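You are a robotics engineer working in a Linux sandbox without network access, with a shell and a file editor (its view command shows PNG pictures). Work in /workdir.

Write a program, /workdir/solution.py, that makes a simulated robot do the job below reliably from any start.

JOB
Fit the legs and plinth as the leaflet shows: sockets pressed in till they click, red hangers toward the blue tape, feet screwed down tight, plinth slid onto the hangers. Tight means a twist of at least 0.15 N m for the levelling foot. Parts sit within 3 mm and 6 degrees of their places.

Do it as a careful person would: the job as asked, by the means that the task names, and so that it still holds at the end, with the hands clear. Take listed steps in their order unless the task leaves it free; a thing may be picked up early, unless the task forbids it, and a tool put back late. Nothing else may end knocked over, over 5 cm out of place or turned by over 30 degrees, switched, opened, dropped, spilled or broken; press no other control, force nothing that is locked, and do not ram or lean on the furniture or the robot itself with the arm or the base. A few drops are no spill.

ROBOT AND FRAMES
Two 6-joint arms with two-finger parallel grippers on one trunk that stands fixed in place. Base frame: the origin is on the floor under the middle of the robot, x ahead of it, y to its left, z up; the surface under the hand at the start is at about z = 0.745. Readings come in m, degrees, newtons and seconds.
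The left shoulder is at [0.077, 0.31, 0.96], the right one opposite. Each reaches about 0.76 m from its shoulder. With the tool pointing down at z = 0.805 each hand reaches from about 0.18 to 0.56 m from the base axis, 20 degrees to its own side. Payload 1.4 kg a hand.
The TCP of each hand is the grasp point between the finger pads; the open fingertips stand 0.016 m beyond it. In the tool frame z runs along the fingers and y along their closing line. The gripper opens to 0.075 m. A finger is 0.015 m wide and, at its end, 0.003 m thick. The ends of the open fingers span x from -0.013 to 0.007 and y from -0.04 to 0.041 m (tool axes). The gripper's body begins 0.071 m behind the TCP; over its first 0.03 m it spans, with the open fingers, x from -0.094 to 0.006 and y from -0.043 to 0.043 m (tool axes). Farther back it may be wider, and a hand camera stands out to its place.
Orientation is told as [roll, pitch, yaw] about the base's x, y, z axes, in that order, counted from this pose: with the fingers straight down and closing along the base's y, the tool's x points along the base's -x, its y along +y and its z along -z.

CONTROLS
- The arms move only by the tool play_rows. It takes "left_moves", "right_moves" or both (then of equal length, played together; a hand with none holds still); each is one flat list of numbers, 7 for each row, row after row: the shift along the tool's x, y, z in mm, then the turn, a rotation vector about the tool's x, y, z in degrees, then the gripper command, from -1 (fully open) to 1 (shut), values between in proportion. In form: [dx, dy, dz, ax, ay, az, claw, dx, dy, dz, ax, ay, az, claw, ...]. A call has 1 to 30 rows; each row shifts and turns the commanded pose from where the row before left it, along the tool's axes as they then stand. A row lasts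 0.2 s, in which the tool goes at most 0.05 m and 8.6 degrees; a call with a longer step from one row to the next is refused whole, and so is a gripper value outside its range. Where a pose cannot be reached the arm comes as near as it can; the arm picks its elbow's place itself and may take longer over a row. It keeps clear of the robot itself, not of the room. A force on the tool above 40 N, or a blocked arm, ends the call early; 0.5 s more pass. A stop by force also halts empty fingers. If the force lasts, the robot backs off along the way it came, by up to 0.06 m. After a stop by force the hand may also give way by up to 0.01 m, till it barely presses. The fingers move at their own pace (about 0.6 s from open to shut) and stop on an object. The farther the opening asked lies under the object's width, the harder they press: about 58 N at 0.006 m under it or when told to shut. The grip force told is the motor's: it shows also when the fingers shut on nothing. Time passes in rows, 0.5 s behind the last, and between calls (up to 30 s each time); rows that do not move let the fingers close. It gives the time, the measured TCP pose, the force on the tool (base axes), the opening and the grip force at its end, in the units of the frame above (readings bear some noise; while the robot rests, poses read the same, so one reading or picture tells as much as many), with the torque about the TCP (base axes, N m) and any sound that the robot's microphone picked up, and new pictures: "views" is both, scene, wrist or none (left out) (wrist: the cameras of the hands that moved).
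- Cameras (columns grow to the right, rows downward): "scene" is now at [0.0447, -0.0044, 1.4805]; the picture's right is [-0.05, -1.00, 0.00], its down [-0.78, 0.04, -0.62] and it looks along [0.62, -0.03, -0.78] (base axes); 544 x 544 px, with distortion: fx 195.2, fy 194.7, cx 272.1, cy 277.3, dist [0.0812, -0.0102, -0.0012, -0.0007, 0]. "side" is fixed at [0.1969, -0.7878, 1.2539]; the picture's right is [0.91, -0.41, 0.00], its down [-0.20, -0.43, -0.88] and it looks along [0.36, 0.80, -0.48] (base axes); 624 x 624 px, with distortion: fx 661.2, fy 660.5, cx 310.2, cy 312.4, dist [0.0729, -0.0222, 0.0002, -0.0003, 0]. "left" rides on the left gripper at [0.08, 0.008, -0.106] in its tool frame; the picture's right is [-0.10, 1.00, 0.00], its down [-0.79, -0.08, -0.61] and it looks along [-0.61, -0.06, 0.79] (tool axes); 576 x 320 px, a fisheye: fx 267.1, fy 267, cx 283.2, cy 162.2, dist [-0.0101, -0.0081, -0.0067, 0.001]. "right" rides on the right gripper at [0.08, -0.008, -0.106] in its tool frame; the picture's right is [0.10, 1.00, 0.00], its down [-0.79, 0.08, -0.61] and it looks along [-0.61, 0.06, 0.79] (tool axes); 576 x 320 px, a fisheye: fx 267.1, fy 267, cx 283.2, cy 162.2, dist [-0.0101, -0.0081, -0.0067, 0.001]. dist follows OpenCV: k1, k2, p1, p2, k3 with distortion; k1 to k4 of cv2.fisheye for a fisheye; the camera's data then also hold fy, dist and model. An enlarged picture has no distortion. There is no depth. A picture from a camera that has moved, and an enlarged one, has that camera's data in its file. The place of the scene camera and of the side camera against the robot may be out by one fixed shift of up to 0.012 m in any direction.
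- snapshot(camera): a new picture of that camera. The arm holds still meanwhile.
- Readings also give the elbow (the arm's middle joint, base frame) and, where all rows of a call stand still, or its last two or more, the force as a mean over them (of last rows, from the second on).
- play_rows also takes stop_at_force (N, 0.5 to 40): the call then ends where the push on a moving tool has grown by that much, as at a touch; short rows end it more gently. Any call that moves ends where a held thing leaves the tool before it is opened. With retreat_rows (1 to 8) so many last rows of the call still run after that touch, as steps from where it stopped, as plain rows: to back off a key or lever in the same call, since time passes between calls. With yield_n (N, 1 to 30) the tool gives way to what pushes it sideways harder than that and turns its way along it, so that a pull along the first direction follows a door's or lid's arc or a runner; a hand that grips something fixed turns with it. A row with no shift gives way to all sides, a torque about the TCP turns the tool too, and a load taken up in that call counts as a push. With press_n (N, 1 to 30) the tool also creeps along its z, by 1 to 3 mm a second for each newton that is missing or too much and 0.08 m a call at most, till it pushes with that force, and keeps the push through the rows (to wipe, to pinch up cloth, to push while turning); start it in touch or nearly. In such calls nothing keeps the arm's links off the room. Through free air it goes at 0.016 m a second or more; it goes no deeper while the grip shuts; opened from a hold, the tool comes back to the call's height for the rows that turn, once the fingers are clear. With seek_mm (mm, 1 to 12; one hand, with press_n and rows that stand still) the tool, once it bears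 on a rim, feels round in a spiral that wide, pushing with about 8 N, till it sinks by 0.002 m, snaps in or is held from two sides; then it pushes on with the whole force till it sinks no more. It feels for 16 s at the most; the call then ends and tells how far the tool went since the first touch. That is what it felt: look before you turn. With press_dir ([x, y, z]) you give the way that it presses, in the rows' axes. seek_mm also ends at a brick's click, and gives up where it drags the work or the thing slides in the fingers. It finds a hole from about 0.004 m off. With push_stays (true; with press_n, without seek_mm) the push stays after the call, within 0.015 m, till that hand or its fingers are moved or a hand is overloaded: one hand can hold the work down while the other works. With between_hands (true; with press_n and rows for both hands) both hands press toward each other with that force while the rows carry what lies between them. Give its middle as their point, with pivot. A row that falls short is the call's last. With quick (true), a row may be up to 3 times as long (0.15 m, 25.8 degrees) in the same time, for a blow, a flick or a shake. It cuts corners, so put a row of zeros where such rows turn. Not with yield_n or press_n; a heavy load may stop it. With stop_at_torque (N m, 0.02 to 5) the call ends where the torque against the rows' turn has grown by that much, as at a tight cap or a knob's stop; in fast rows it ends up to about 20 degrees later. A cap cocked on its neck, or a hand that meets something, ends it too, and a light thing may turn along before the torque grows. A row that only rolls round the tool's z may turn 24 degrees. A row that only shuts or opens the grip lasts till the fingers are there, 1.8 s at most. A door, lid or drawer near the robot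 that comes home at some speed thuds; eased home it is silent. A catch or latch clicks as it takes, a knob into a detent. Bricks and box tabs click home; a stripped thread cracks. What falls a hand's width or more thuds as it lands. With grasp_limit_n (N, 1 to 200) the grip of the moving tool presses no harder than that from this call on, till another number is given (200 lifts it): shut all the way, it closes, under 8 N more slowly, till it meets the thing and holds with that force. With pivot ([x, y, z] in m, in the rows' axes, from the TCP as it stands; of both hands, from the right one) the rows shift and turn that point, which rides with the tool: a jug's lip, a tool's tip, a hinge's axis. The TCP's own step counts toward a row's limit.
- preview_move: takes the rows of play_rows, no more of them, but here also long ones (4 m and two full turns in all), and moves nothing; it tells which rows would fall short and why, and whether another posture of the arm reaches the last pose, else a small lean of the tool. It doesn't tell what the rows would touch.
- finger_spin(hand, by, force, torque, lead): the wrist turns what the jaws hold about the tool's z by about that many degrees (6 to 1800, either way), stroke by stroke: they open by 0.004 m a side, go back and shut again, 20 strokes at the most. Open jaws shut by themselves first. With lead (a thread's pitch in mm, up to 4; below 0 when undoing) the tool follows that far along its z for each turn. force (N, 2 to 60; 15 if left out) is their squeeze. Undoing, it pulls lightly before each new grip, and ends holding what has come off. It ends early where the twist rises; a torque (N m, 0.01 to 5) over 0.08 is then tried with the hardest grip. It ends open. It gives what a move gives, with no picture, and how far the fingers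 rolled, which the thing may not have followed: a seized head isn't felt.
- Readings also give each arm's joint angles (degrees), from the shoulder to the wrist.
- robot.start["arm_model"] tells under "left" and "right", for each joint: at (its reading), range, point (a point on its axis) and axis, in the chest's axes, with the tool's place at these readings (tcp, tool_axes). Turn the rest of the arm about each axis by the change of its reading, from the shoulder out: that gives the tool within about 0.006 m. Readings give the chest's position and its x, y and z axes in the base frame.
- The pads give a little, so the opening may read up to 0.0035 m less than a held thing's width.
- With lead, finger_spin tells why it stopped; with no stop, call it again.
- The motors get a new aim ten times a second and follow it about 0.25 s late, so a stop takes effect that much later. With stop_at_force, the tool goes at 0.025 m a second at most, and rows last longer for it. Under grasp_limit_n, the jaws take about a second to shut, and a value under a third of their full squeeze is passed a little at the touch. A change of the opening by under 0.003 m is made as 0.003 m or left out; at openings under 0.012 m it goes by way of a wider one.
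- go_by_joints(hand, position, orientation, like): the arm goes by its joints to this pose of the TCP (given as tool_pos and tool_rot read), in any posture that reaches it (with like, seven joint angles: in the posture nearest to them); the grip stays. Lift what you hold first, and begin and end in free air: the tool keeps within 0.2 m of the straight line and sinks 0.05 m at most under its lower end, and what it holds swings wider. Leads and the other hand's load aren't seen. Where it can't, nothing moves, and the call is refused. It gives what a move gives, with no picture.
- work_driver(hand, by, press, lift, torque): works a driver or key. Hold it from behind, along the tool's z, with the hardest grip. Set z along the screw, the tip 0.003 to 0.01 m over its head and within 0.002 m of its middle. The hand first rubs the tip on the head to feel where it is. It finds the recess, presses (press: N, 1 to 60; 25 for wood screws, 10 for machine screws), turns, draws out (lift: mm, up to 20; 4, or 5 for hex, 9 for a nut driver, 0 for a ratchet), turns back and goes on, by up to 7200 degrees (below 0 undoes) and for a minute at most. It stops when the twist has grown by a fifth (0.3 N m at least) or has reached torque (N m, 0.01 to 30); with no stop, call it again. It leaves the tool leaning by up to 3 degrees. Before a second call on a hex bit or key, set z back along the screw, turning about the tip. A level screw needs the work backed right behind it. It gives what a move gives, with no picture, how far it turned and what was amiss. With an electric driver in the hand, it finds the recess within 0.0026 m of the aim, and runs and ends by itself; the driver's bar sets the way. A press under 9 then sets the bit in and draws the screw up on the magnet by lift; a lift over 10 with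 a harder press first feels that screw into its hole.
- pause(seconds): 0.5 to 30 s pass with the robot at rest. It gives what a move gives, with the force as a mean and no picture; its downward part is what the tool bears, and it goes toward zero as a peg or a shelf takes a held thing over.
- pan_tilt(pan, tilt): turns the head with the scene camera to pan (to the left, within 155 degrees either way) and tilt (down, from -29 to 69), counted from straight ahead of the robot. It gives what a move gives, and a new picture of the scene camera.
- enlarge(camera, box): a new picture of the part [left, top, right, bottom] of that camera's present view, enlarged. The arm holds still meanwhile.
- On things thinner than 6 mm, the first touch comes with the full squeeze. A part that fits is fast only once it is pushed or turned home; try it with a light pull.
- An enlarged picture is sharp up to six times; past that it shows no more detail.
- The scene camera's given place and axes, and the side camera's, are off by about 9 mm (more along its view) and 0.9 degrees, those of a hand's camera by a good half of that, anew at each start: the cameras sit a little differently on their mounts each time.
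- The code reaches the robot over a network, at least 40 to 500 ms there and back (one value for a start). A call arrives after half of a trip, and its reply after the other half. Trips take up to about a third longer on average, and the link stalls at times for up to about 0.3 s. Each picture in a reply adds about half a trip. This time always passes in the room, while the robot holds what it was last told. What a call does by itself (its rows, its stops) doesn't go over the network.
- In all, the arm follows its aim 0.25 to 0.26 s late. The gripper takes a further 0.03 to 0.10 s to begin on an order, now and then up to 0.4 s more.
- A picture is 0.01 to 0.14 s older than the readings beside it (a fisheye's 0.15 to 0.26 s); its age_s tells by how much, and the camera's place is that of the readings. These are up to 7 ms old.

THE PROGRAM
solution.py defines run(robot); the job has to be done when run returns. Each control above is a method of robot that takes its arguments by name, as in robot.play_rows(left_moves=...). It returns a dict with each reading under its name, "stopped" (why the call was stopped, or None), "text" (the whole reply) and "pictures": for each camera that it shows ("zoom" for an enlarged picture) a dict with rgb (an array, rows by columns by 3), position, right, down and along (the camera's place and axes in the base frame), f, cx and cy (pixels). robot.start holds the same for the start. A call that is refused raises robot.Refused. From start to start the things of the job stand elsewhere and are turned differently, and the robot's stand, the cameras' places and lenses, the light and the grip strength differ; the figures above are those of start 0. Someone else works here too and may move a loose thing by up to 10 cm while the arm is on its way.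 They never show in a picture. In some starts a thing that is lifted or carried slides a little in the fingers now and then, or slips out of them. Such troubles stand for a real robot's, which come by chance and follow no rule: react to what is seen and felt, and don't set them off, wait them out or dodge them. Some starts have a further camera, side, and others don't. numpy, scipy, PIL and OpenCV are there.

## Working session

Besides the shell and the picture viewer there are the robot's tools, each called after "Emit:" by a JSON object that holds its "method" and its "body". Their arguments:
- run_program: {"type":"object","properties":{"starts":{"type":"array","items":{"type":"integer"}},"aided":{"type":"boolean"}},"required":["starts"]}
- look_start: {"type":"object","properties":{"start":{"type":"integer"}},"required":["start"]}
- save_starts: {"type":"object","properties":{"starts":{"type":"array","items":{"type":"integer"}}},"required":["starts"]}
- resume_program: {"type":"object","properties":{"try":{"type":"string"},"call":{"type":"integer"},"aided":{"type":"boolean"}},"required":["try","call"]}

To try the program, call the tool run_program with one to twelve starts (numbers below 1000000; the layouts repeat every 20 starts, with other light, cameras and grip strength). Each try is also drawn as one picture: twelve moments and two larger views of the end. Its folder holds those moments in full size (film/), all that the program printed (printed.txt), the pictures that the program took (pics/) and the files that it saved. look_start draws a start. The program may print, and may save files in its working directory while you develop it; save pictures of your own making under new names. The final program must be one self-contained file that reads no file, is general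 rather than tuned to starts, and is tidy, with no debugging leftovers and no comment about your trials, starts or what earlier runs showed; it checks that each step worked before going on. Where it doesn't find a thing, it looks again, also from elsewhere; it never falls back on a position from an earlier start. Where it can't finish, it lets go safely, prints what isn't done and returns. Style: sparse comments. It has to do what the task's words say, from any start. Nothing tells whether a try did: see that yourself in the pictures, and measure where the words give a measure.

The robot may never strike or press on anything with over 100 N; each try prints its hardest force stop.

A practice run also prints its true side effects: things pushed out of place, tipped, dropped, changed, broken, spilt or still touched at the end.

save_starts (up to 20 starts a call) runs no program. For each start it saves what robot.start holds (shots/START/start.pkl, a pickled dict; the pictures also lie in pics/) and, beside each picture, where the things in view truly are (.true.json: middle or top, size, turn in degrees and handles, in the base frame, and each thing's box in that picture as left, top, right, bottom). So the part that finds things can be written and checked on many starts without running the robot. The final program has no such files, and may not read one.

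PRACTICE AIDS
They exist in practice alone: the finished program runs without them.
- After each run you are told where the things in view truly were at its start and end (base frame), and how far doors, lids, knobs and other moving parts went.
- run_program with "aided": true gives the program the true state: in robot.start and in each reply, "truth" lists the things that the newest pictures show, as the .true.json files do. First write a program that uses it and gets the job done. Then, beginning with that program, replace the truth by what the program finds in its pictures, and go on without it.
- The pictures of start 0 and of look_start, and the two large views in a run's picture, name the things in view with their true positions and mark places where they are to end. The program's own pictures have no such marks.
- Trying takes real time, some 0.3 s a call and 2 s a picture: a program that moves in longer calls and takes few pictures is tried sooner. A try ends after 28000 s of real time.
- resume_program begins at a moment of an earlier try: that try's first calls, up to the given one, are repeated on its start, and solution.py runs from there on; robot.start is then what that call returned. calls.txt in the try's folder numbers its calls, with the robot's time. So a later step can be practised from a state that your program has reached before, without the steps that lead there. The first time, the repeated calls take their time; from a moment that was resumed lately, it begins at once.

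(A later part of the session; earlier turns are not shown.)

```bash
cd /workdir; for s in 143 149; do echo == $s; grep -v 'calibrate\|fingers\|errors\|MORE\|still\|parked' runs/023_start$s/log.txt | sed 's/array//g; s/np.float64//g' | cut -c1-165 | tail -n +3 | awk '/DROPPED|TROUBLE|HIDE|REFOUND/{on=1} /TRUTH released/{on=0; print} on' ; done
```

```text
== 143
[51 83] HIDE socket [0.55 0.36 0.76]
[56 101] REFOUND 0 [('socket', ([ 1.22,  8.94, -1.44, -0.84, -1.17, -2.49]))]
[67 118]     #13 SURVEY board [ 0.41 -0.  ] -90.86 1.0 missing [0, 0, 0, 0, 0] [('post', 'any way', 0.64)]
[67 118] MOVE right plinth 8.86 False [ 0.42 -0.36  0.75] [ 0.38 -0.46  0.74] 6.07 7.5
[70 132]     #14 locate plinth 0.96/246 [-3.2 -2.1  3.  -0.1 -0.9  0.4]
[75 139]   take [ 0.06  0.75 -0.46 -0.42  0.1  -0.09] width 15.7 16.0
[78 142]     #15 in hand 0.97/117 [ 2.7 -0.4  0.5  0.  -2.   0.1]
[82 148]   put down [ 4.28 -1.02 -0.04 -0.38 -0.81  0.04]
[86 152]    TRUTH released [(([ 398., -435.,  789.]), 0, 2.0)]
[104 176]    TRUTH released [(([ 332., -465.,  789.]), 0, 1.0)]
[120 204] DROPPED -1
[131 208]     #19 SURVEY board [ 0.41 -0.  ] -90.86 1.0 missing [0, 0, 0, 0, 0] [('post', 'any way', 0.65)]
[132 208]    TRUTH dropped [(([ 327., -392.,  779.]), 89, -5.0)]
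[132 208] MOVE right plinth 40.4 False [ 0.32 -0.45  0.78] [ 0.38 -0.48  0.74] 48.82 41.0
[135 229]     #20 locate plinth 0.96/538 [-5.7 -3.5  5.2 -1.1 -0.5 -0.4]
[140 235]   take [ 1.31  0.59 -1.08 -0.21  0.07 -0.12] width 35.6 35.5
[141 237]   detour 3.38 4
[145 252]     #21 in hand 0.93/517 [-0.3 -0.7 -1.  -0.8  1.1  0.1]
[149 258]   put down [-0.97 -3.7   0.61 -1.19  0.47 -0.24]
[153 263]    TRUTH after [(([ 394., -467.,  789.]), 0, -179.0)]
[164 270]     #22 SURVEY board [ 0.41 -0.  ] -90.86 1.0 missing [0, 0, 0, 0, 0] [('post', 'any way', 0.63)]
[164 270] MOVE right plinth 8.85 False [ 0.38 -0.47  0.75] [ 0.47 -0.48  0.74] 5.58 7.5
[167 286]     #23 locate plinth 0.84/375 [-0.2 -5.9 -3.1  1.3 -2.4  0.7]
[172 292]   take [-0.44 -0.78 -0.18 -0.02 -0.17 -0.24] width 15.7 16.0
[175 296]     #24 in hand 0.91/88 [ 0.  -0.3  1.8 -0.2  0.2  0.2]
[179 302]   put down [ 0.2  -0.55 -0.44 -0.29  0.04 -0.26]
[183 306]    TRUTH released [(([ 483., -464.,  789.]), 0, -149.0)]
[202 328]    TRUTH released [(([ 483., -465.,  789.]), 0, -148.0)]
[218 357] DROPPED 1
[229 362]     #28 SURVEY board [ 0.41 -0.  ] -90.85 1.0 missing [0, 0, 0, 0, 0] [('post', 'any way', 0.63)]
[230 362]    TRUTH dropped [(([ 386., -424.,  764.]), 70, -179.0)]
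[230 362] SCOOP right 3.31 [-0.    0.01  0.1 ] [ 0.37 -0.44  0.77] [0.03 0.96 0.28]
[233 380]     #29 locate plinth 1.00/174 [ 6.5 -7.1 -6.5  2.1 -1.4  0.6]
[236 387]   under [-0.46 -1.76 -6.26 -0.01  0.07  0.3 ]
[238 393]   scooped [-0.28 -0.61 -1.07  0.2  -0.04  0.15] 0.0
[239 393]    TRUTH trouble [(([ 387., -446.,  757.]), 89, -179.0)]
[253 402]     #30 SURVEY board [ 0.41 -0.  ] -90.86 1.0 missing [0, 0, 0, 0, 0] [('post', 'any way', 0.65)]
[253 402] SCOOP right 11.31 [0.06 0.01 0.1 ] [ 0.37 -0.46  0.76] [0.   1.   0.02]
[256 420]     #31 locate plinth 0.91/207 [-0.7  1.5  5.1 -0.1  0.1 -0. ]
[260 428]   under [ 1.9  -0.29  3.86 -1.12  0.55  0.73]
[262 434]   scooped [ 0.34 -0.87  1.78 -0.09  0.17  0.14] 0.0
[263 434]    TRUTH trouble [(([ 387., -450.,  757.]), 89, -178.0)]
[277 444]     #32 SURVEY board [ 0.41 -0.  ] -90.84 1.0 missing [0, 0, 0, 0, 0] [('post', 'any way', 0.64)]
[277 444] SCOOP right 9.58 [0.06 0.01 0.1 ] [ 0.37 -0.46  0.76] [0.   1.   0.03]
[280 460]     #33 locate plinth 0.90/213 [-0.7 -6.7 -0.1 -1.6 -1.4  0.9]
[284 469]   under [ 5.77  3.79 10.68 -1.66  1.31  2.45]
[286 474]   scooped [ 0.15 -0.05  2.05  0.1  -0.02  0.24] 0.0
[287 474]    TRUTH trouble [(([ 390., -460.,  757.]), 89, -177.0)]
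[301 484]     #34 SURVEY board [ 0.41 -0.02] -90.43 1.0 missing [0, 0, 0, 0, 0] [('socket', 'any way', 0.76), ('socket', 'any way', 0.75), ('post', 'any way', 0.65)]
[301 484] SCOOP right 10.13 [0.06 0.01 0.1 ] [ 0.38 -0.47  0.76] [-0.04  1.    0.02]
[304 522]     #35 locate plinth 0.93/218 [-0.8 -6.1  1.5 -1.6  0.1 -0.2]
[308 530]       ! play_rows None stopped in row 16 (right hand): the force on the tool passed its limit at 40 N (the readings are from after the stop); the commanded
[309 531] TROUBLE stopped in row 16 (right hand): the force on the tool passed its limit at 40 N (the readings are from after the stop); the commanded pose is now th
[310 531]    TRUTH trouble [(([ 391., -464.,  757.]), 89, -175.0)]
[324 541]     #36 SURVEY board [ 0.41 -0.02] -90.4 1.0 missing [0, 0, 0, 0, 0] [('socket', 'any way', 0.75), ('post', 'any way', 0.64)]
[324 541] SCOOP right 10.14 [0.06 0.01 0.1 ] [ 0.38 -0.47  0.76] [-0.07  1.    0.02]
[327 574]     #37 locate plinth 0.90/221 [ -0.4 -11.3  -0.3  -2.3   0.1  -0.6]
[331 582]   under [ 5.03  2.1  11.81 -2.55  1.36  1.55]
[333 588]   scooped [ 0.46 -3.13 -0.6   0.19 -0.13  0.27] 0.0
[334 588]    TRUTH trouble [(([ 397., -481.,  757.]), 89, -171.0)]
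[348 598]     #38 SURVEY board [ 0.41 -0.03] -90.07 1.0 missing [0, 0, 0, 0, 0] [('socket', 'any way', 0.73), ('post', 'any way', 0.65)]
[348 598] SCOOP right 7.66 [-0.02  0.01  0.1 ] [ 0.38 -0.49  0.76] [-0.15  0.99  0.03]
[351 634]     #39 locate plinth 0.93/161 [  5.5 -11.2   0.3  -2.4  -0.7  -0.1]
[352 634]    TRUTH after [(([ 397., -481.,  757.]), 89, -171.0)]
[352 634] FAILED
[352 634] END real 999.31 cpu 204.06
== 149
[51 94] HIDE plinth [ 0.41 -0.28  0.76]
[81 190] REFOUND 1 []
[92 200]     #13 SURVEY board [0.42 0.1 ] -89.05 0.99 missing [0, 0, 0, 0, 0] [('plinth', 'any way', 0.75), ('socket', 'any way', 0.69)]
[92 200] MOVE right plinth 7.47 False [ 0.41 -0.28  0.76] [ 0.35 -0.38  0.74] 2.11 0.0
[95 226]     #14 locate plinth 0.92/266 [-2.5 -4.6 -5.6 -0.3 -0.9  0.7]
[100 233]   take [-0.4   0.34 -0.59 -0.18 -0.16  0.08] width 15.7 16.0
[103 236]     #15 in hand 0.90/76 [-0.3 -0.2 -0.3 -0.   0.3 -0.2]
[107 242]   put down [-3.35  1.14 -1.73  0.1   0.45  0.07]
[111 245]    TRUTH released [(([ 332., -378.,  789.]), 0, 179.0)]
[127 265]    TRUTH released [(([ 398., -378.,  789.]), 0, 179.0)]
[144 291] DROPPED -1
[155 296]     #19 SURVEY board [0.42 0.1 ] -89.05 0.99 missing [0, 0, 0, 0, 0] [('socket', 'any way', 0.67)]
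[156 296]    TRUTH dropped [(([ 338., -408.,  757.]), 90, 177.0)]
[156 296] MOVE right plinth 40.54 False [ 0.35 -0.36  0.76] [ 0.49 -0.38  0.74] 41.59 49.0
[159 317]     #20 locate plinth 0.92/423 [-6.2 -2.4 -4.6 -1.2 -1.1  0.6]
[165 324]   take [-1.3   0.48  0.42 -0.21 -0.2  -0.01] width 35.7 35.5
[168 332]     #21 in hand 0.94/376 [ 0.1 -0.2 -0.6 -0.5 -0.1  0.1]
[172 338]   put down [-1.75 -0.78 -3.74 -0.72  0.95  0.56]
[176 342]    TRUTH after [(([ 487., -378.,  789.]), 0, -149.0)]
[187 348]     #22 SURVEY board [0.42 0.1 ] -89.04 0.99 missing [0, 0, 0, 0, 0] [('socket', 'any way', 0.67)]
[187 348] MOVE right plinth 1.35 False [ 0.49 -0.37  0.75] [ 0.35 -0.35  0.74] 11.94 15.0
[190 364]     #23 locate plinth 0.80/194 [  5.9 -13.7  -8.6  -2.4  -3.3   1.7]
[191 364]    TRUTH released [(([ 487., -378.,  789.]), 0, -149.0)]
[209 390]    TRUTH released [(([ 332., -349.,  789.]), 0, 179.0)]
[224 419] DROPPED 1
[235 423]     #27 SURVEY board [0.42 0.1 ] -89.05 0.99 missing [0, 0, 0, 0, 0] [('socket', 'any way', 0.66)]
[236 423]    TRUTH dropped [(([ 322., -352.,  763.]), 90, 153.0)]
[236 423] SCOOP right 13.07 [0.02 0.01 0.1 ] [ 0.34 -0.35  0.77] [ 0.45  0.89 -0.  ]
[239 444]     #28 locate plinth 0.99/169 [-3.7 -8.  -5.2 -2.7 -3.1  1.8]
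[240 444]    TRUTH after [(([ 322., -352.,  763.]), 90, 153.0)]
[240 444] SCOOP right 14.3 [0.06 0.01 0.1 ] [ 0.33 -0.36  0.76] [ 0.42  0.91 -0.02]
[242 448]     #29 locate plinth 0.97/156 [ 0.2  2.   0.1  0.  -0.2  0. ]
[243 448]    TRUTH after [(([ 322., -352.,  763.]), 90, 153.0)]
[243 448] MOVE right plinth 41.26 False [ 0.32 -0.4   0.77] [ 0.49 -0.38  0.74] 38.73 52.5
[245 454]     #30 locate plinth 0.69/146 [  32.9   78.3   -7.5 -161.7   77.9    3.7]
[245 454] TROUBLE the plinth is not where it was
[246 454]    TRUTH trouble [(([ 322., -352.,  763.]), 90, 153.0)]
[260 469]     #31 SURVEY board [0.42 0.1 ] -89.04 0.99 missing [0, 0, 0, 0, 0] [('socket', 'any way', 0.68)]
[260 469] SCOOP right 13.45 [0.02 0.01 0.1 ] [ 0.34 -0.35  0.76] [ 0.44  0.9  -0.  ]
[263 488]     #32 locate plinth 0.99/171 [-1.  -7.8 -1.6 -1.7 -0.9  1.2]
[267 496]   under [5.31 5.8  5.56 0.21 0.23 1.6 ]
[269 501]   scooped [-2.6  -0.47 -5.28  0.84 -0.6  -0.34] 15.4
[272 508]     #33 in hand 0.64/132 [ -0.7   1.3 -14.1   0.2   0.4   0.1]
[276 513]   put down [-6.82  0.7  -6.25  0.02  1.27 -0.17]
[280 517]    TRUTH after [(([ 294., -382.,  789.]), 0, 149.0)]
[291 522]     #34 SURVEY board [0.42 0.1 ] -89.05 1.0 missing [0, 0, 0, 0, 0] [('plinth', 'any way', 0.64), ('socket', 'any way', 0.68)]
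[291 522] MOVE right plinth 10.88 False [ 0.31 -0.38  0.75] [ 0.41 -0.38  0.74] 1.64 0.0
[294 547]     #35 locate plinth 0.88/209 [-8.2 -4.6 -5.  -1.3 -0.1  0.3]
[299 553]   take [-0.69 -0.19 -0.97 -0.01 -0.15  0.03] width 15.7 16.0
[302 560]     #36 in hand 0.93/74 [ 1.7  0.5 -2.   0.1 -1.4 -0.1]
[305 565]   put down [ 1.55  0.1  -5.71  0.18 -0.25  0.02]
[309 569]    TRUTH released [(([ 401., -379.,  789.]), 0, 179.0)]
[326 588]    TRUTH released [(([ 341., -380.,  789.]), 0, 179.0)]
[341 611] DROPPED -1
[352 617]     #40 SURVEY board [0.42 0.1 ] -89.04 1.0 missing [0, 0, 0, 0, 0] [('socket', 'any way', 0.67)]
[353 617]    TRUTH dropped [(([ 399., -393.,  757.]), 90, 180.0)]
[353 617] MOVE right plinth 40.57 False [ 0.41 -0.34  0.76] [ 0.49 -0.38  0.74] 41.8 49.0
[356 639]     #41 locate plinth 0.91/421 [-4.9 -3.4 -5.3 -1.3 -1.4  0.7]
[362 646]   take [-0.43 -0.76  1.19 -0.02 -0.07 -0.16] width 35.7 35.5
[365 654]     #42 in hand 0.95/381 [ 0.2 -0.7 -0.7 -0.9 -0.1 -0.1]
[369 660]   put down [-2.57  0.11 -3.61 -0.74  0.89  0.76]
[373 664]    TRUTH after [(([ 485., -378.,  789.]), 0, -149.0)]
[384 670]     #43 SURVEY board [0.42 0.1 ] -89.04 1.0 missing [0, 0, 0, 0, 0] [('socket', 'any way', 0.71)]
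[384 670] MOVE right plinth 6.92 False [ 0.49 -0.37  0.75] [ 0.49 -0.38  0.74] 4.52 7.5
[387 688]     #44 locate plinth 0.79/218 [  4.7 -11.8  -7.6  -1.9  -3.1   2. ]
[393 698]   take [-0.2   0.77 -0.36 -0.09 -0.21  0.09] width 15.7 16.0
[396 700]     #45 in hand 0.85/79 [-0.  -1.1  2.3 -0.3  0.3  0.1]
[400 706]   put down [-3.89 -2.97 -0.54 -0.69  0.55  0.02]
[404 710]    TRUTH released [(([ 480., -380.,  789.]), 0, -151.0)]
[423 732]    TRUTH released [(([ 345., -379.,  789.]), 0, 179.0)]
[440 759] DROPPED 1
[451 764]     #49 SURVEY board [0.42 0.1 ] -89.04 1.0 missing [0, 0, 0, 0, 0] [('socket', 'any way', 0.68)]
[452 764]    TRUTH dropped [(([ 394., -346.,  763.]), 73, 178.0)]
[452 764] SCOOP right 3.37 [-0.    0.01  0.1 ] [ 0.41 -0.34  0.77] [0.04 0.95 0.3 ]
[455 784]     #50 locate plinth 1.00/145 [ 2.7 -8.1 -3.8 -1.6 -1.   0.6]
[458 792]   under [ 0.63  5.89 -5.81  0.25  0.21  0.84]
[460 797]   scooped [-2.1   0.87 -2.2   0.77  0.19 -0.01] 0.0
[461 797]    TRUTH trouble [(([ 395., -361.,  757.]), 89, 177.0)]
[475 807]     #51 SURVEY board [0.42 0.1 ] -89.04 1.0 missing [0, 0, 0, 0, 0] [('socket', 'any way', 0.68)]
[475 807] SCOOP right 8.49 [-0.    0.01  0.1 ] [ 0.41 -0.36  0.76] [0.02 1.   0.02]
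[478 827]     #52 locate plinth 0.85/144 [-1.4 -3.6  1.  -1.  -0.   0.4]
[482 835]   under [2.27 9.66 7.33 0.79 0.08 0.86]
[484 841]   scooped [-1.13  0.49 -0.87  1.64 -0.4  -0.06] 0.0
[485 841]    TRUTH trouble [(([ 395., -379.,  757.]), 90, -179.0)]
[499 851]     #53 SURVEY board [0.42 0.09] -89.24 0.99 missing [0, 0, 0, 0, 0] [('socket', 'any way', 0.71)]
[499 851] SCOOP right 11.48 [0.06 0.01 0.1 ] [ 0.41 -0.38  0.76] [-0.03  1.    0.01]
[502 870]     #54 locate plinth 1.00/153 [  1.3 -10.6  -2.8  -2.4  -0.1  -0. ]
[503 870]    TRUTH after [(([ 395., -379.,  757.]), 90, -179.0)]
[503 870] SCOOP right 20.36 [0.06 0.01 0.1 ] [ 0.41 -0.39  0.75] [-0.03  1.   -0.03]
[505 874]     #55 locate plinth 0.99/188 [-2.9  4.8  5.6 -1.2 -0.7  0.6]
[509 882]   under [ 2.25  6.9   6.02 -1.84 -0.93  1.94]
[511 887]   scooped [-3.76 -1.18  1.58  0.13  0.37  0.08] 0.0
[512 887]    TRUTH trouble [(([ 395., -389.,  757.]), 90, -173.0)]
[526 897]     #56 SURVEY board [0.42 0.09] -89.22 1.0 missing [0, 0, 0, 0, 0] [('socket', 'any way', 0.67)]
[526 897] SCOOP right 8.92 [-0.    0.01  0.1 ] [ 0.41 -0.39  0.76] [-0.15  0.99  0.01]
[529 918]     #57 locate plinth 0.99/152 [ 7.  -8.9 -1.4 -2.5 -0.2  0.1]
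[530 918]    TRUTH after [(([ 395., -389.,  757.]), 90, -173.0)]
[530 918] SCOOP right 12.23 [0.06 0.01 0.1 ] [ 0.41 -0.4   0.76] [-0.15  0.99 -0.03]
[532 921]     #58 locate plinth 0.94/139 [-1.   1.6  0.1  0.   0.1 -0.1]
[536 929]   under [13.08 -4.44 13.4  -4.47 -1.94  1.7 ]
[538 934]   scooped [-2.37 -2.37  2.78 -0.41  0.25  0.42] 0.0
[539 934]    TRUTH trouble [(([ 398., -413.,  757.]), 90, -176.0)]
[553 944]     #59 SURVEY board [0.43 0.06] -87.52 1.0 missing [0, 0, 0, 0, 0] [('socket', 'any way', 0.76), ('socket', 'any way', 0.75)]
[553 944] FAILED
[553 944] END real 1438.85 cpu 302.57
```

```bash
cd /workdir; python3 - <<'E'
import cv2,numpy as np,glob
fs=[glob.glob(f'runs/023_start{s}/dbg_{n:03d}*')[0] for s,n in ((127,20),(127,21),(152,21),(144,20),(144,21),(152,24))]
ims=[cv2.imread(f) for f in fs];ims=[cv2.resize(i,(int(i.shape[1]*380/i.shape[0]),380)) for i in ims]
rows=[np.hstack(ims[:3]),np.hstack(ims[3:])];w=max(r.shape[1] for r in rows)
cv2.imwrite('/tmp/a.png',np.vstack([np.pad(r,((0,0),(0,w-r.shape[1]),(0,0))) for r in rows]))
E
```

```text
(no output)
```

View /tmp/a.png

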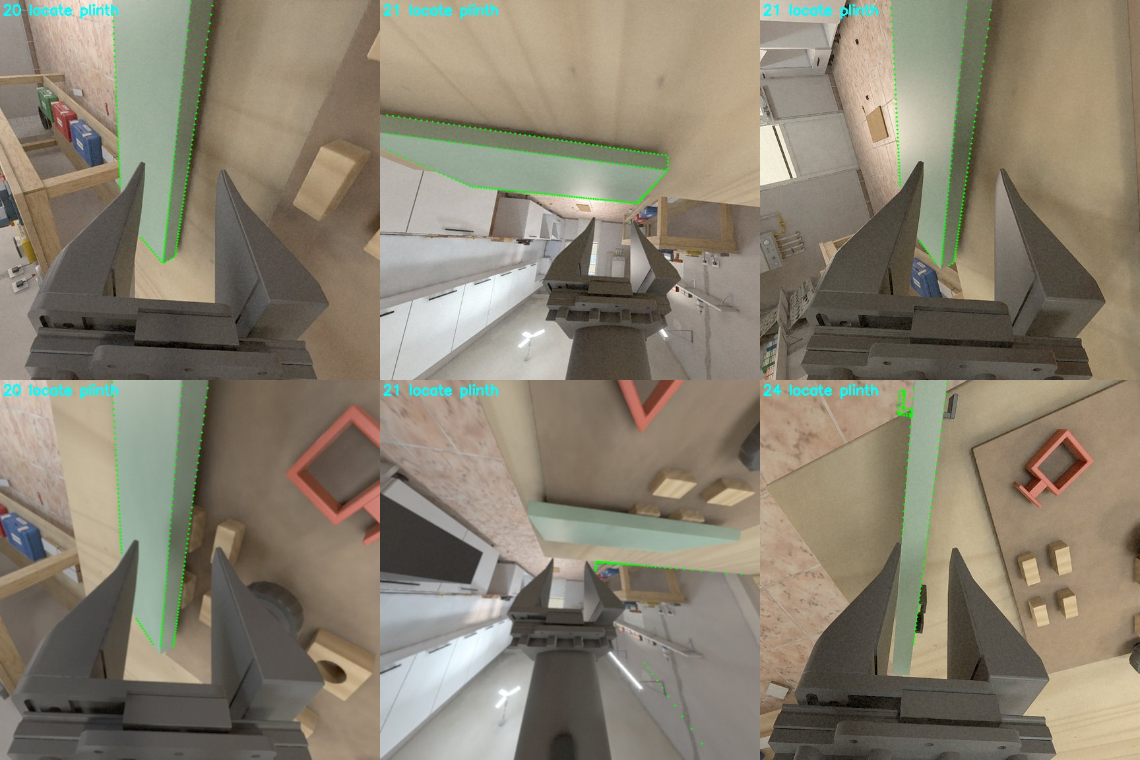

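```bash
cd /workdir; ls; wc -l src/*.py; cat build.sh
```

```text
__pycache__
all20.sh
build.sh
dev.py
dv.py
exp
inspect0.py
kin0.py
lg.sh
mk.sh
mock.py
mont.py
path.py
pics
plot.py
replay.py
rr.py
runs
sh.py
shots
solution.py
src
src_v1
st.py
start0
sub.py
survey.py
t1.py
t10.py
t11.py
t12.py
t13.py
t14.py
t15.py
t16.py
t17.py
t18.py
t19.py
t2.py
t20.py
t21.py
t22.py
t23.py
t24.py
t25.py
t26.py
t27.py
t28.py
t29.py
t3.py
t30.py
t4.py
t5.py
t6.py
t7.py
t8.py
t9.py
   100 src/a_geom.py
   207 src/b_shapes.py
   243 src/c_vision.py
   175 src/d_arm.py
    98 src/e_kinds.py
   361 src/f_scene.py
   379 src/g_plan.py
   313 src/h_hands.py
   489 src/i_job.py
  2365 total
#!/bin/sh
# ./build.sh [extra files] : src/*.py (+ dev extras) -> solution.py
cat src/*.py "$@" > solution.py
python3 -m py_compile solution.py
```

```bash
cd /workdir; cat src/h_hands.py
```

```text
# ---------------------------------------------------------------- looking, taking and putting down

def viewpoint(target, distance, yaw, lean, cant):
    """The tool pose at which the hand's camera has the target just beside the fingers."""
    T = pointing((0, 0, 0), yaw, lean, cant)
    return moved(T, target - apply(T, np.array([0.08, 0, -0.106]) + distance * np.array([-0.37, 0, 0.93])))


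def ready(arm):
    return pointing((0.27, 0.33 * SIDE[arm.hand], 0.98), 10 * SIDE[arm.hand], 8)


def backed(tool, distance):
    """The tool drawn up from a part, with no shift along the fingers' closing line."""
    return moved(tool, unit(UP - tool[:3, 1] * tool[2, 1]) * distance)


def standoff(thing, tool):
    """How far the tool has to rise for its fingertips to be clear of the thing."""
    tips = apply(tool, [[7 * MM, 0, 16 * MM], [-4 * MM, 0, 16 * MM]])[:, 2].min()
    return max(35 * MM, apply(thing.T, thing.kind.shape.corners)[:, 2].max() - tips + 14 * MM)


class Hands:
    """One arm works at a time, while the other waits beside the robot."""

    def __init__(self, robot):
        self.robot, self.scene = robot, Scene(robot)
        self.arms = [Arm(robot, hand) for hand in SIDE]
        self.plan = Planner(self.scene, self.arms)
        self.arm = self.held = self.H = self.H_taken = self.held_width = None

    def go(self, orders, **options):
        stop = self.arm.play(orders, **options)
        if self.held and self.arm.width < self.held_width - 6 * MM:
            self.held = None
            raise Trouble("the part has slipped out")
        if stop and stop != "out of reach":
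            raise Trouble(stop)

    def glide(self, T, step=15 * MM):
        self.go(line(self.arm.ordered, self.arm.aim(T), step, 6))

    def outline(self):
        """Balls round the hand and what it holds."""
        balls = hand_balls(self.arm.hand, self.arm.width, max(self.arm.width, 0.0375 * (1 - self.arm.claw)))
        if self.held:
            P = apply(self.H, self.held.kind.shape.points[::5])
            balls = np.r_[balls, np.c_[P, np.zeros(len(P))]]
        return balls

    def travel(self, goal):
        arm = self.arm
        for _ in range(3):
            self.go([arm.aim(T) for T in self.plan.way(arm, arm.pose, goal, self.outline(), self.plan.bulk(self.held))])
            miss = offset(arm.pose, goal)
            if size(miss[:3]) < 20 * MM and size(miss[3:]) < 0.15:
                return
        raise Trouble("the arm cannot get there")

    def park(self, arm):
        side = SIDE[arm.hand]
        if arm is self.arm:
            self.travel(ready(arm))
        arm.play(swing(arm.hand, arm.ordered, pointing((0.1, 0.53 * side, 0.98), 80 * side)))
        self.arm = None

    def use(self, arm):
        if arm is not self.arm:
            if self.arm:
                self.park(self.arm)
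            arm.play(swing(arm.hand, arm.ordered, ready(arm)))
            self.arm = arm

    def survey(self):
        if self.arm:
            self.park(self.arm)
        self.scene.survey()
        dbg_scene(self.scene)  #DBG

    def calibrate(self, arm):
        """Finds how the hand's camera sits, from the fingers, and how the arm is bent, from views of the floor."""
        self.use(arm)
        side, board, bulk = SIDE[arm.hand], self.scene.board.T, self.plan.bulk()
        arm.errors, arm.sightings = np.zeros(len(ERROR_SPREAD)), []
        for i, (yaw, lean, dx, dy) in enumerate(((35, 20, -0.05, 0.06), (-85, 15, -0.05, 0), (-25, 38, 0.03, -0.03), (-30, 5, -0.08, 0.05))):
            changes = np.array(list(itertools.product((0, 0.04, 0.08), (0, -15, 15, 30), (0, -10, 10, 20), (0, -15, 15, -30, 30))))
            tools = np.array([viewpoint(board[:3, 3] + [dx, dy * side, 0], 0.25 + d, (yaw + y) * side, lean + a, c)
                              for d, y, a, c in changes])
            cost = np.abs(changes) @ [30, 0.05, 0.1, 0.05] + np.maximum(0, 12 - freedom(arm, tools))
            cost[bulk.room(tools, self.outline(), 0.03) < 0.028] += 50
            self.travel(tools[cost.argmin()])
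            if i == 0:
                view = arm.look(around(apply(arm.pose, list(itertools.product([0], (-0.042, 0.042), (0.016, -0.02)))), 0.012))
                view.T = arm.mount
                guesses = deeper([np.eye(4)], view, 3 * MM, range(-9, 10))
                found = search(finger_shape(arm.width), guesses, [view], spread(10, 0.3), (), 16 * MM, 5)
                dbg("fingers", view, finger_shape(arm.width), np.eye(4), found)  #DBG
                arm.mount = inv(found.T) @ arm.mount
            view = arm.look(around(apply(board, BOARD.shape.corners), 0.03))
            shape, blockers = self.scene.assembly(), self.blockers(self.scene.loose)
            found = hunt(shape, board, view, spread(10, 3.5, arm.pose, board), blockers)
            if not found.good(0.8):
                found = max(found, hunt(shape, board, view, spread(20, 6, arm.pose, board), blockers, 10), key=lambda f: f.merit)
            dbg("calibrate", view, shape, board, found)  #DBG
            if found.good(0.75):
                arm.learn(found.T, board)
        log("errors", arm.errors)  #DBG
        self.park(arm)
        return len(arm.sightings) >= 3

    def blockers(self, things):
        near = [thing.blocker() for thing in things if thing is not self.held and size(thing.middle - self.arm.pose[:3, 3]) < 0.3]
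        held = [(self.held.kind.shape.solids, self.arm.pose @ self.H, 1.5 * MM)] if self.held else []
        return [self.arm.blocker()] + held + near

    def locate(self, thing):
        """Finds a loose part from the hand, and its neighbours with it. Returns whether it is there."""
        scene, kind, T = self.scene, thing.kind, thing.T
        view = self.arm.look(around(apply(T, kind.shape.corners), 0.045))
        blockers = self.blockers([other for other in scene.loose + scene.fitted if other is not thing]) + [scene.leaflet.blocker()]
        prior = spread(6, 5)
        found, centre, yaw = Fit(T), pose(None, thing.middle), 3 if kind is PLINTH else 7
        for guess, tilt in ((scene.settled(kind, T), 1), (T, 6)):
            if not found.good(0.87):
                seen = hunt(kind.shape, guess, view, spread([6, 6, 2.5], [tilt, tilt, yaw], centre, guess), blockers)
                found = max(found, seen, key=lambda f: f.merit)
        if not found.good(0.82):
            turns = [R for rest in kind.rests + LEANING for R in kind.lying(rest, 15)]
            guesses = [scene.grounded(kind.shape, moved(R, thing.middle - apply(R, kind.shape.middle))) for R in turns]
            found = max(found, search(kind.shape, guesses, [view], prior, blockers, 22 * MM, 12), key=lambda f: f.support * f.good())
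        dbg("locate " + kind.name, view, kind.shape, T, found, blockers)  #DBG
        if not found.good(0.7, 40):
            return False
        thing.T = nearest_alike(kind, right_way_round(kind, found.T, view, blockers), T)
        for other in scene.loose:
            if other is not thing and view.inside(view.project(other.middle)):
                blockers = self.blockers([t for t in scene.loose + scene.fitted if t is not other])
                seen = search(other.kind.shape, [other.T] + tilts(other.kind, other.T, 9), [view], prior, blockers, 8 * MM)
                if seen.good(0.85, 60):
                    other.T = seen.T
        return True

    def take(self, move, force=200):
        """Lowers the open hand round a part that it has just seen, and grips."""
        arm, thing = self.arm, move.thing
        tool = thing.T @ move.G
        self.glide(backed(tool, standoff(thing, tool) - 10 * MM))
        arm.settle(backed(tool, standoff(thing, tool) - 10 * MM), 2 * MM, 1)
        self.go(line(arm.ordered, nudged(arm.ordered, offset(arm.pose, tool)), 10 * MM))
        arm.settle(tool, 1.2 * MM, 2)
        miss = inv(arm.pose) @ tool
        arm.grip(0, grasp_limit_n=force)
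        log("  take", mmdeg(offset(np.eye(4), miss)), "width", arm.width / MM, move.width / MM)  #DBG
        if not -5 * MM < arm.width - move.width < 3 * MM or size(miss[:3, 3]) > 8 * MM:
            self.open(thing, move.width)
            raise Trouble(f"the {thing.kind.name} is not in the fingers")
        self.held, self.held_width = thing, arm.width
        self.H = self.H_taken = moved(inv(move.G), miss[:3, 3] * [1, 0, 1])

    def over(self, move):
        tool = move.thing.T @ move.G
        return lifted(move.arm, backed(tool, standoff(move.thing, tool)))

    def hover(self, move):
        self.use(move.arm)
        self.arm.claw = opening(move.width + PLAY)
        self.travel(self.over(move))

    def hidden_share(self, thing, arm, tool):
        others = [other.blocker() for other in self.scene.loose + self.scene.fitted + [self.scene.leaflet] if other is not thing]
        return covered(apply(thing.T, thing.kind.shape.points[::8]), tool @ arm.mount, others).mean()

    def look_out(self, thing, arms):
        """Takes a hand to where its camera has a clear view of the thing. Returns whether one can get there."""
        tools = np.array([viewpoint(thing.middle, distance, yaw, lean, 0)
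                          for distance in (0.2, 0.25) for yaw in range(-180, 180, 20) for lean in (-15, 0, 15, 30, 45)])
        options = []
        for arm in arms:
            cost = strain(arm, tools) + crowding(self.plan.bulk().room(tools, hand_balls(arm.hand, 0.03, 0.075), 0.03) - 12 * MM)
            options += [(cost[i] + 30 * self.hidden_share(thing, arm, tools[i]), arm, tools[i]) for i in np.argsort(cost)[:25]]
        cost, arm, tool = min(options, key=lambda o: o[0])
        if cost < np.inf:
            self.use(arm)
            self.travel(tool)
        return cost < np.inf

    def look_again(self, kind):
        """Checks the loose parts of a kind from close by, and looks over the bench from the hands for any that are missing."""
        scene = self.scene
        for thing in [thing for thing in scene.loose if thing.kind is kind]:
            if self.look_out(thing, self.arms) and not self.locate(thing):
                scene.loose.remove(thing)
        for y, x in itertools.product(np.linspace(0.45, -0.45, 6), (-0.08, 0.12)):
            spot = Thing(SOCKET, scene.tray.T @ shift(x, y))
            if scene.missing(kind) and self.look_out(spot, self.arms):
                scene.find_more(self.arm.look(around(spot.middle, 0.15)), self.arm.blocker())
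                dbg_more(scene)  #DBG

    def fetch(self, move):
        """Picks up the part. Returns False if it lies so differently that the move has to be planned anew."""
        thing = move.thing
        thing.T = move.start
        hidden = self.hidden_share(thing, move.arm, self.over(move)) > 0.4 and self.look_out(thing, [move.arm])
        if not hidden:
            self.hover(move)
        if not self.locate(thing):
            raise Trouble(f"the {thing.kind.name} is not where it was")
        change = offset(move.start @ move.G, thing.T @ move.G)
        balls, bulk = hand_balls(move.arm.hand, move.width, move.width + PLAY), self.plan.bulk(thing)
        if size(change[:3]) > 12 * MM or size(change[3:]) > 0.2 or freedom(self.arm, thing.T @ move.G) < 0:
            return False
        if bulk.room(thing.T @ move.G, balls) < min(0, bulk.room(move.start @ move.G, balls)) - 2 * MM:
            return False
        if hidden:
            self.hover(move)
        self.take(move)
        tool = self.arm.pose
        self.glide(lifted(self.arm, backed(tool, 0.03)), 10 * MM)
        return True

    def in_hand(self, view):
        """Measures how the held part lies between the pads."""
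        arm, shape = self.arm, self.held.kind.shape
        T, pad, blockers = arm.pose @ self.H, arm.pose @ PAD, [arm.blocker()]
        scatters = [([3.5, 1.2, 3.5], [1.2, 5, 1.2]), ([7, 1.5, 8], [3, 18, 2])]
        if self.held.kind is PLINTH and self.held_width < 25 * MM:
            # The camera sees it edge on, so it is only allowed what the pads allow: to sink and to swivel.
            T = arm.pose @ self.H_taken
            pad, scatters = pose(T, pad[:3, 3]), [([0.3, 0.4, 2], [0.1, 2, 0.25]), ([0.5, 0.4, 7], [0.1, 9, 0.25])]
        found = Fit(T)
        for (mm, degrees), keep in zip(scatters, (5, 10)):
            if not found.good(0.78):
                found = max(found, hunt(shape, T, view, spread(mm, degrees, pad, T), blockers, keep), key=lambda f: f.merit)
        dbg("in hand", view, shape, T, found, blockers)  #DBG
        if found.good(0.6):
            self.H = inv(arm.pose) @ found.T

    def held_corners(self):
        return around(apply(self.arm.pose @ self.H, self.held.kind.shape.corners), 0.012)

    def open(self, thing, width):
        """Lets go where the arm stands, with no push left in it, and draws back."""
        arm = self.arm
        arm.play(line(arm.ordered, arm.read, 10 * MM))
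        self.held = None
        arm.grip(width + PLAY)
        tool = arm.pose
        clear = backed(tool, standoff(thing, tool))
        self.go(line(arm.ordered, arm.aim(backed(tool, 0.02)), 8 * MM) + line(arm.aim(backed(tool, 0.02)), arm.aim(lifted(arm, clear))))

    def put_down(self, T):
        arm, thing = self.arm, self.held
        above = raised(T, 0.03) @ inv(self.H)
        self.travel(lifted(arm, above))
        self.in_hand(arm.look(self.held_corners()))
        tool = T @ inv(self.H)
        if freedom(arm, tool) < 0 or self.plan.bulk(thing).room(tool, hand_balls(arm.hand, arm.width, arm.width)) < -4 * MM:
            tool = arm.pose
            T = self.scene.grounded(thing.kind.shape, tool @ self.H)
            tool = T @ inv(self.H)
        self.glide(raised(tool, 7 * MM), 10 * MM)
        arm.settle(raised(tool, 7 * MM), 1.5 * MM, 2)
        down = raised(arm.ordered, -10 * MM)
        self.go(line(arm.ordered, down, 2.5 * MM) + [arm.pushing(down, -UP * force, self.H[:3, 3]) for force in (1, 2, 3, 3)])
        log("  put down", mmdeg(offset(T, arm.pose @ self.H)))  #DBG
        thing.T = raised(arm.pose @ self.H, T[2, 3] - (arm.pose @ self.H)[2, 3])
        widths = self.held_width + np.array([1, 10, 20]) * MM
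        room = [self.plan.bulk(thing).room(raised(arm.pose, 5 * MM), hand_balls(arm.hand, w, w + PLAY)) for w in widths[1:]]
        self.open(thing, widths[np.cumprod(np.greater(room, 4 * MM)).sum()])

    def stand_up(self, plinth):
        """Raises the plinth that has fallen on its clips, in which state it is too wide for the fingers."""
        move = self.plan.scoop(plinth)
        if move.cost == np.inf:
            raise Trouble("the fallen plinth cannot be reached")
        arm, tools = move.arm, scooping(move.G)
        log("SCOOP", arm.hand, move.cost, move.G[:3, 3], plinth.middle, plinth.T[:3, 2])  #DBG
        self.hover(Move(0, arm, plinth, G=tools[0], width=SCOOP_WIDTH - PLAY))
        if not self.locate(plinth):
            raise Trouble("the plinth is not where it was")
        if size(offset(move.start @ move.G, plinth.T @ move.G)[:3]) > 12 * MM or plinth.T[2, 1] < 0.9:
            return
        T = plinth.T
        self.glide(raised(T @ tools[0], 6 * MM), 8 * MM)
        arm.settle(raised(T @ tools[0], 6 * MM), 1.5 * MM, 2)
        low = nudged(raised(arm.ordered, -12 * MM), np.r_[-T[:3, 2] * 0.021, 0, 0, 0])
        self.go(line(arm.ordered, raised(arm.ordered, -12 * MM), 2 * MM) + line(raised(arm.ordered, -12 * MM), low, 2 * MM))
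        log("  under", mmdeg(offset(T @ tools[1], arm.pose)))  #DBG
        self.go([arm.aim(moved(T @ tool, -T[:3, 2] * 3 * MM)) for tool in tools[1:] for _ in range(2)])
        arm.grip(0, grasp_limit_n=200)
        log("  scooped", mmdeg(offset(T @ tools[-1], arm.pose)), arm.width / MM)  #DBG
        if not -5 * MM < arm.width - move.width < 4 * MM:
            raise Trouble("the plinth is not in the fingers")
        self.held, self.held_width = plinth, arm.width
        self.H = self.H_taken = inv(move.G)
        self.go([arm.aim(T @ tipped(degrees) @ move.G) for degrees in np.linspace(SCOOP_TILT, 90, 20)])
        self.set_aside()

    def set_aside(self):
        """Puts the held part down on a free spot, the right way up if that can be done."""
        thing, arm, bulk = self.held, self.arm, self.plan.bulk(self.held)
        kind, best = thing.kind, (np.inf, None)
        grips = Grips(kind, [arm], [(inv(self.H), arm.width, 0)])
        for rests in (kind.rests[:1], kind.rests):
            for T, cost in self.plan.spots(kind, [R for rest in rests for R in kind.lying(rest, 30)], bulk):
                rate = grips.rate(T, bulk).ravel()
                best = min(best, (rate.min() + cost, T @ kind.same[rate.argmin()]), key=lambda b: b[0])
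            if best[0] < GRAZING:
                break
        self.put_down(best[1] if best[0] < np.inf else self.scene.grounded(kind.shape, arm.pose @ self.H))
```

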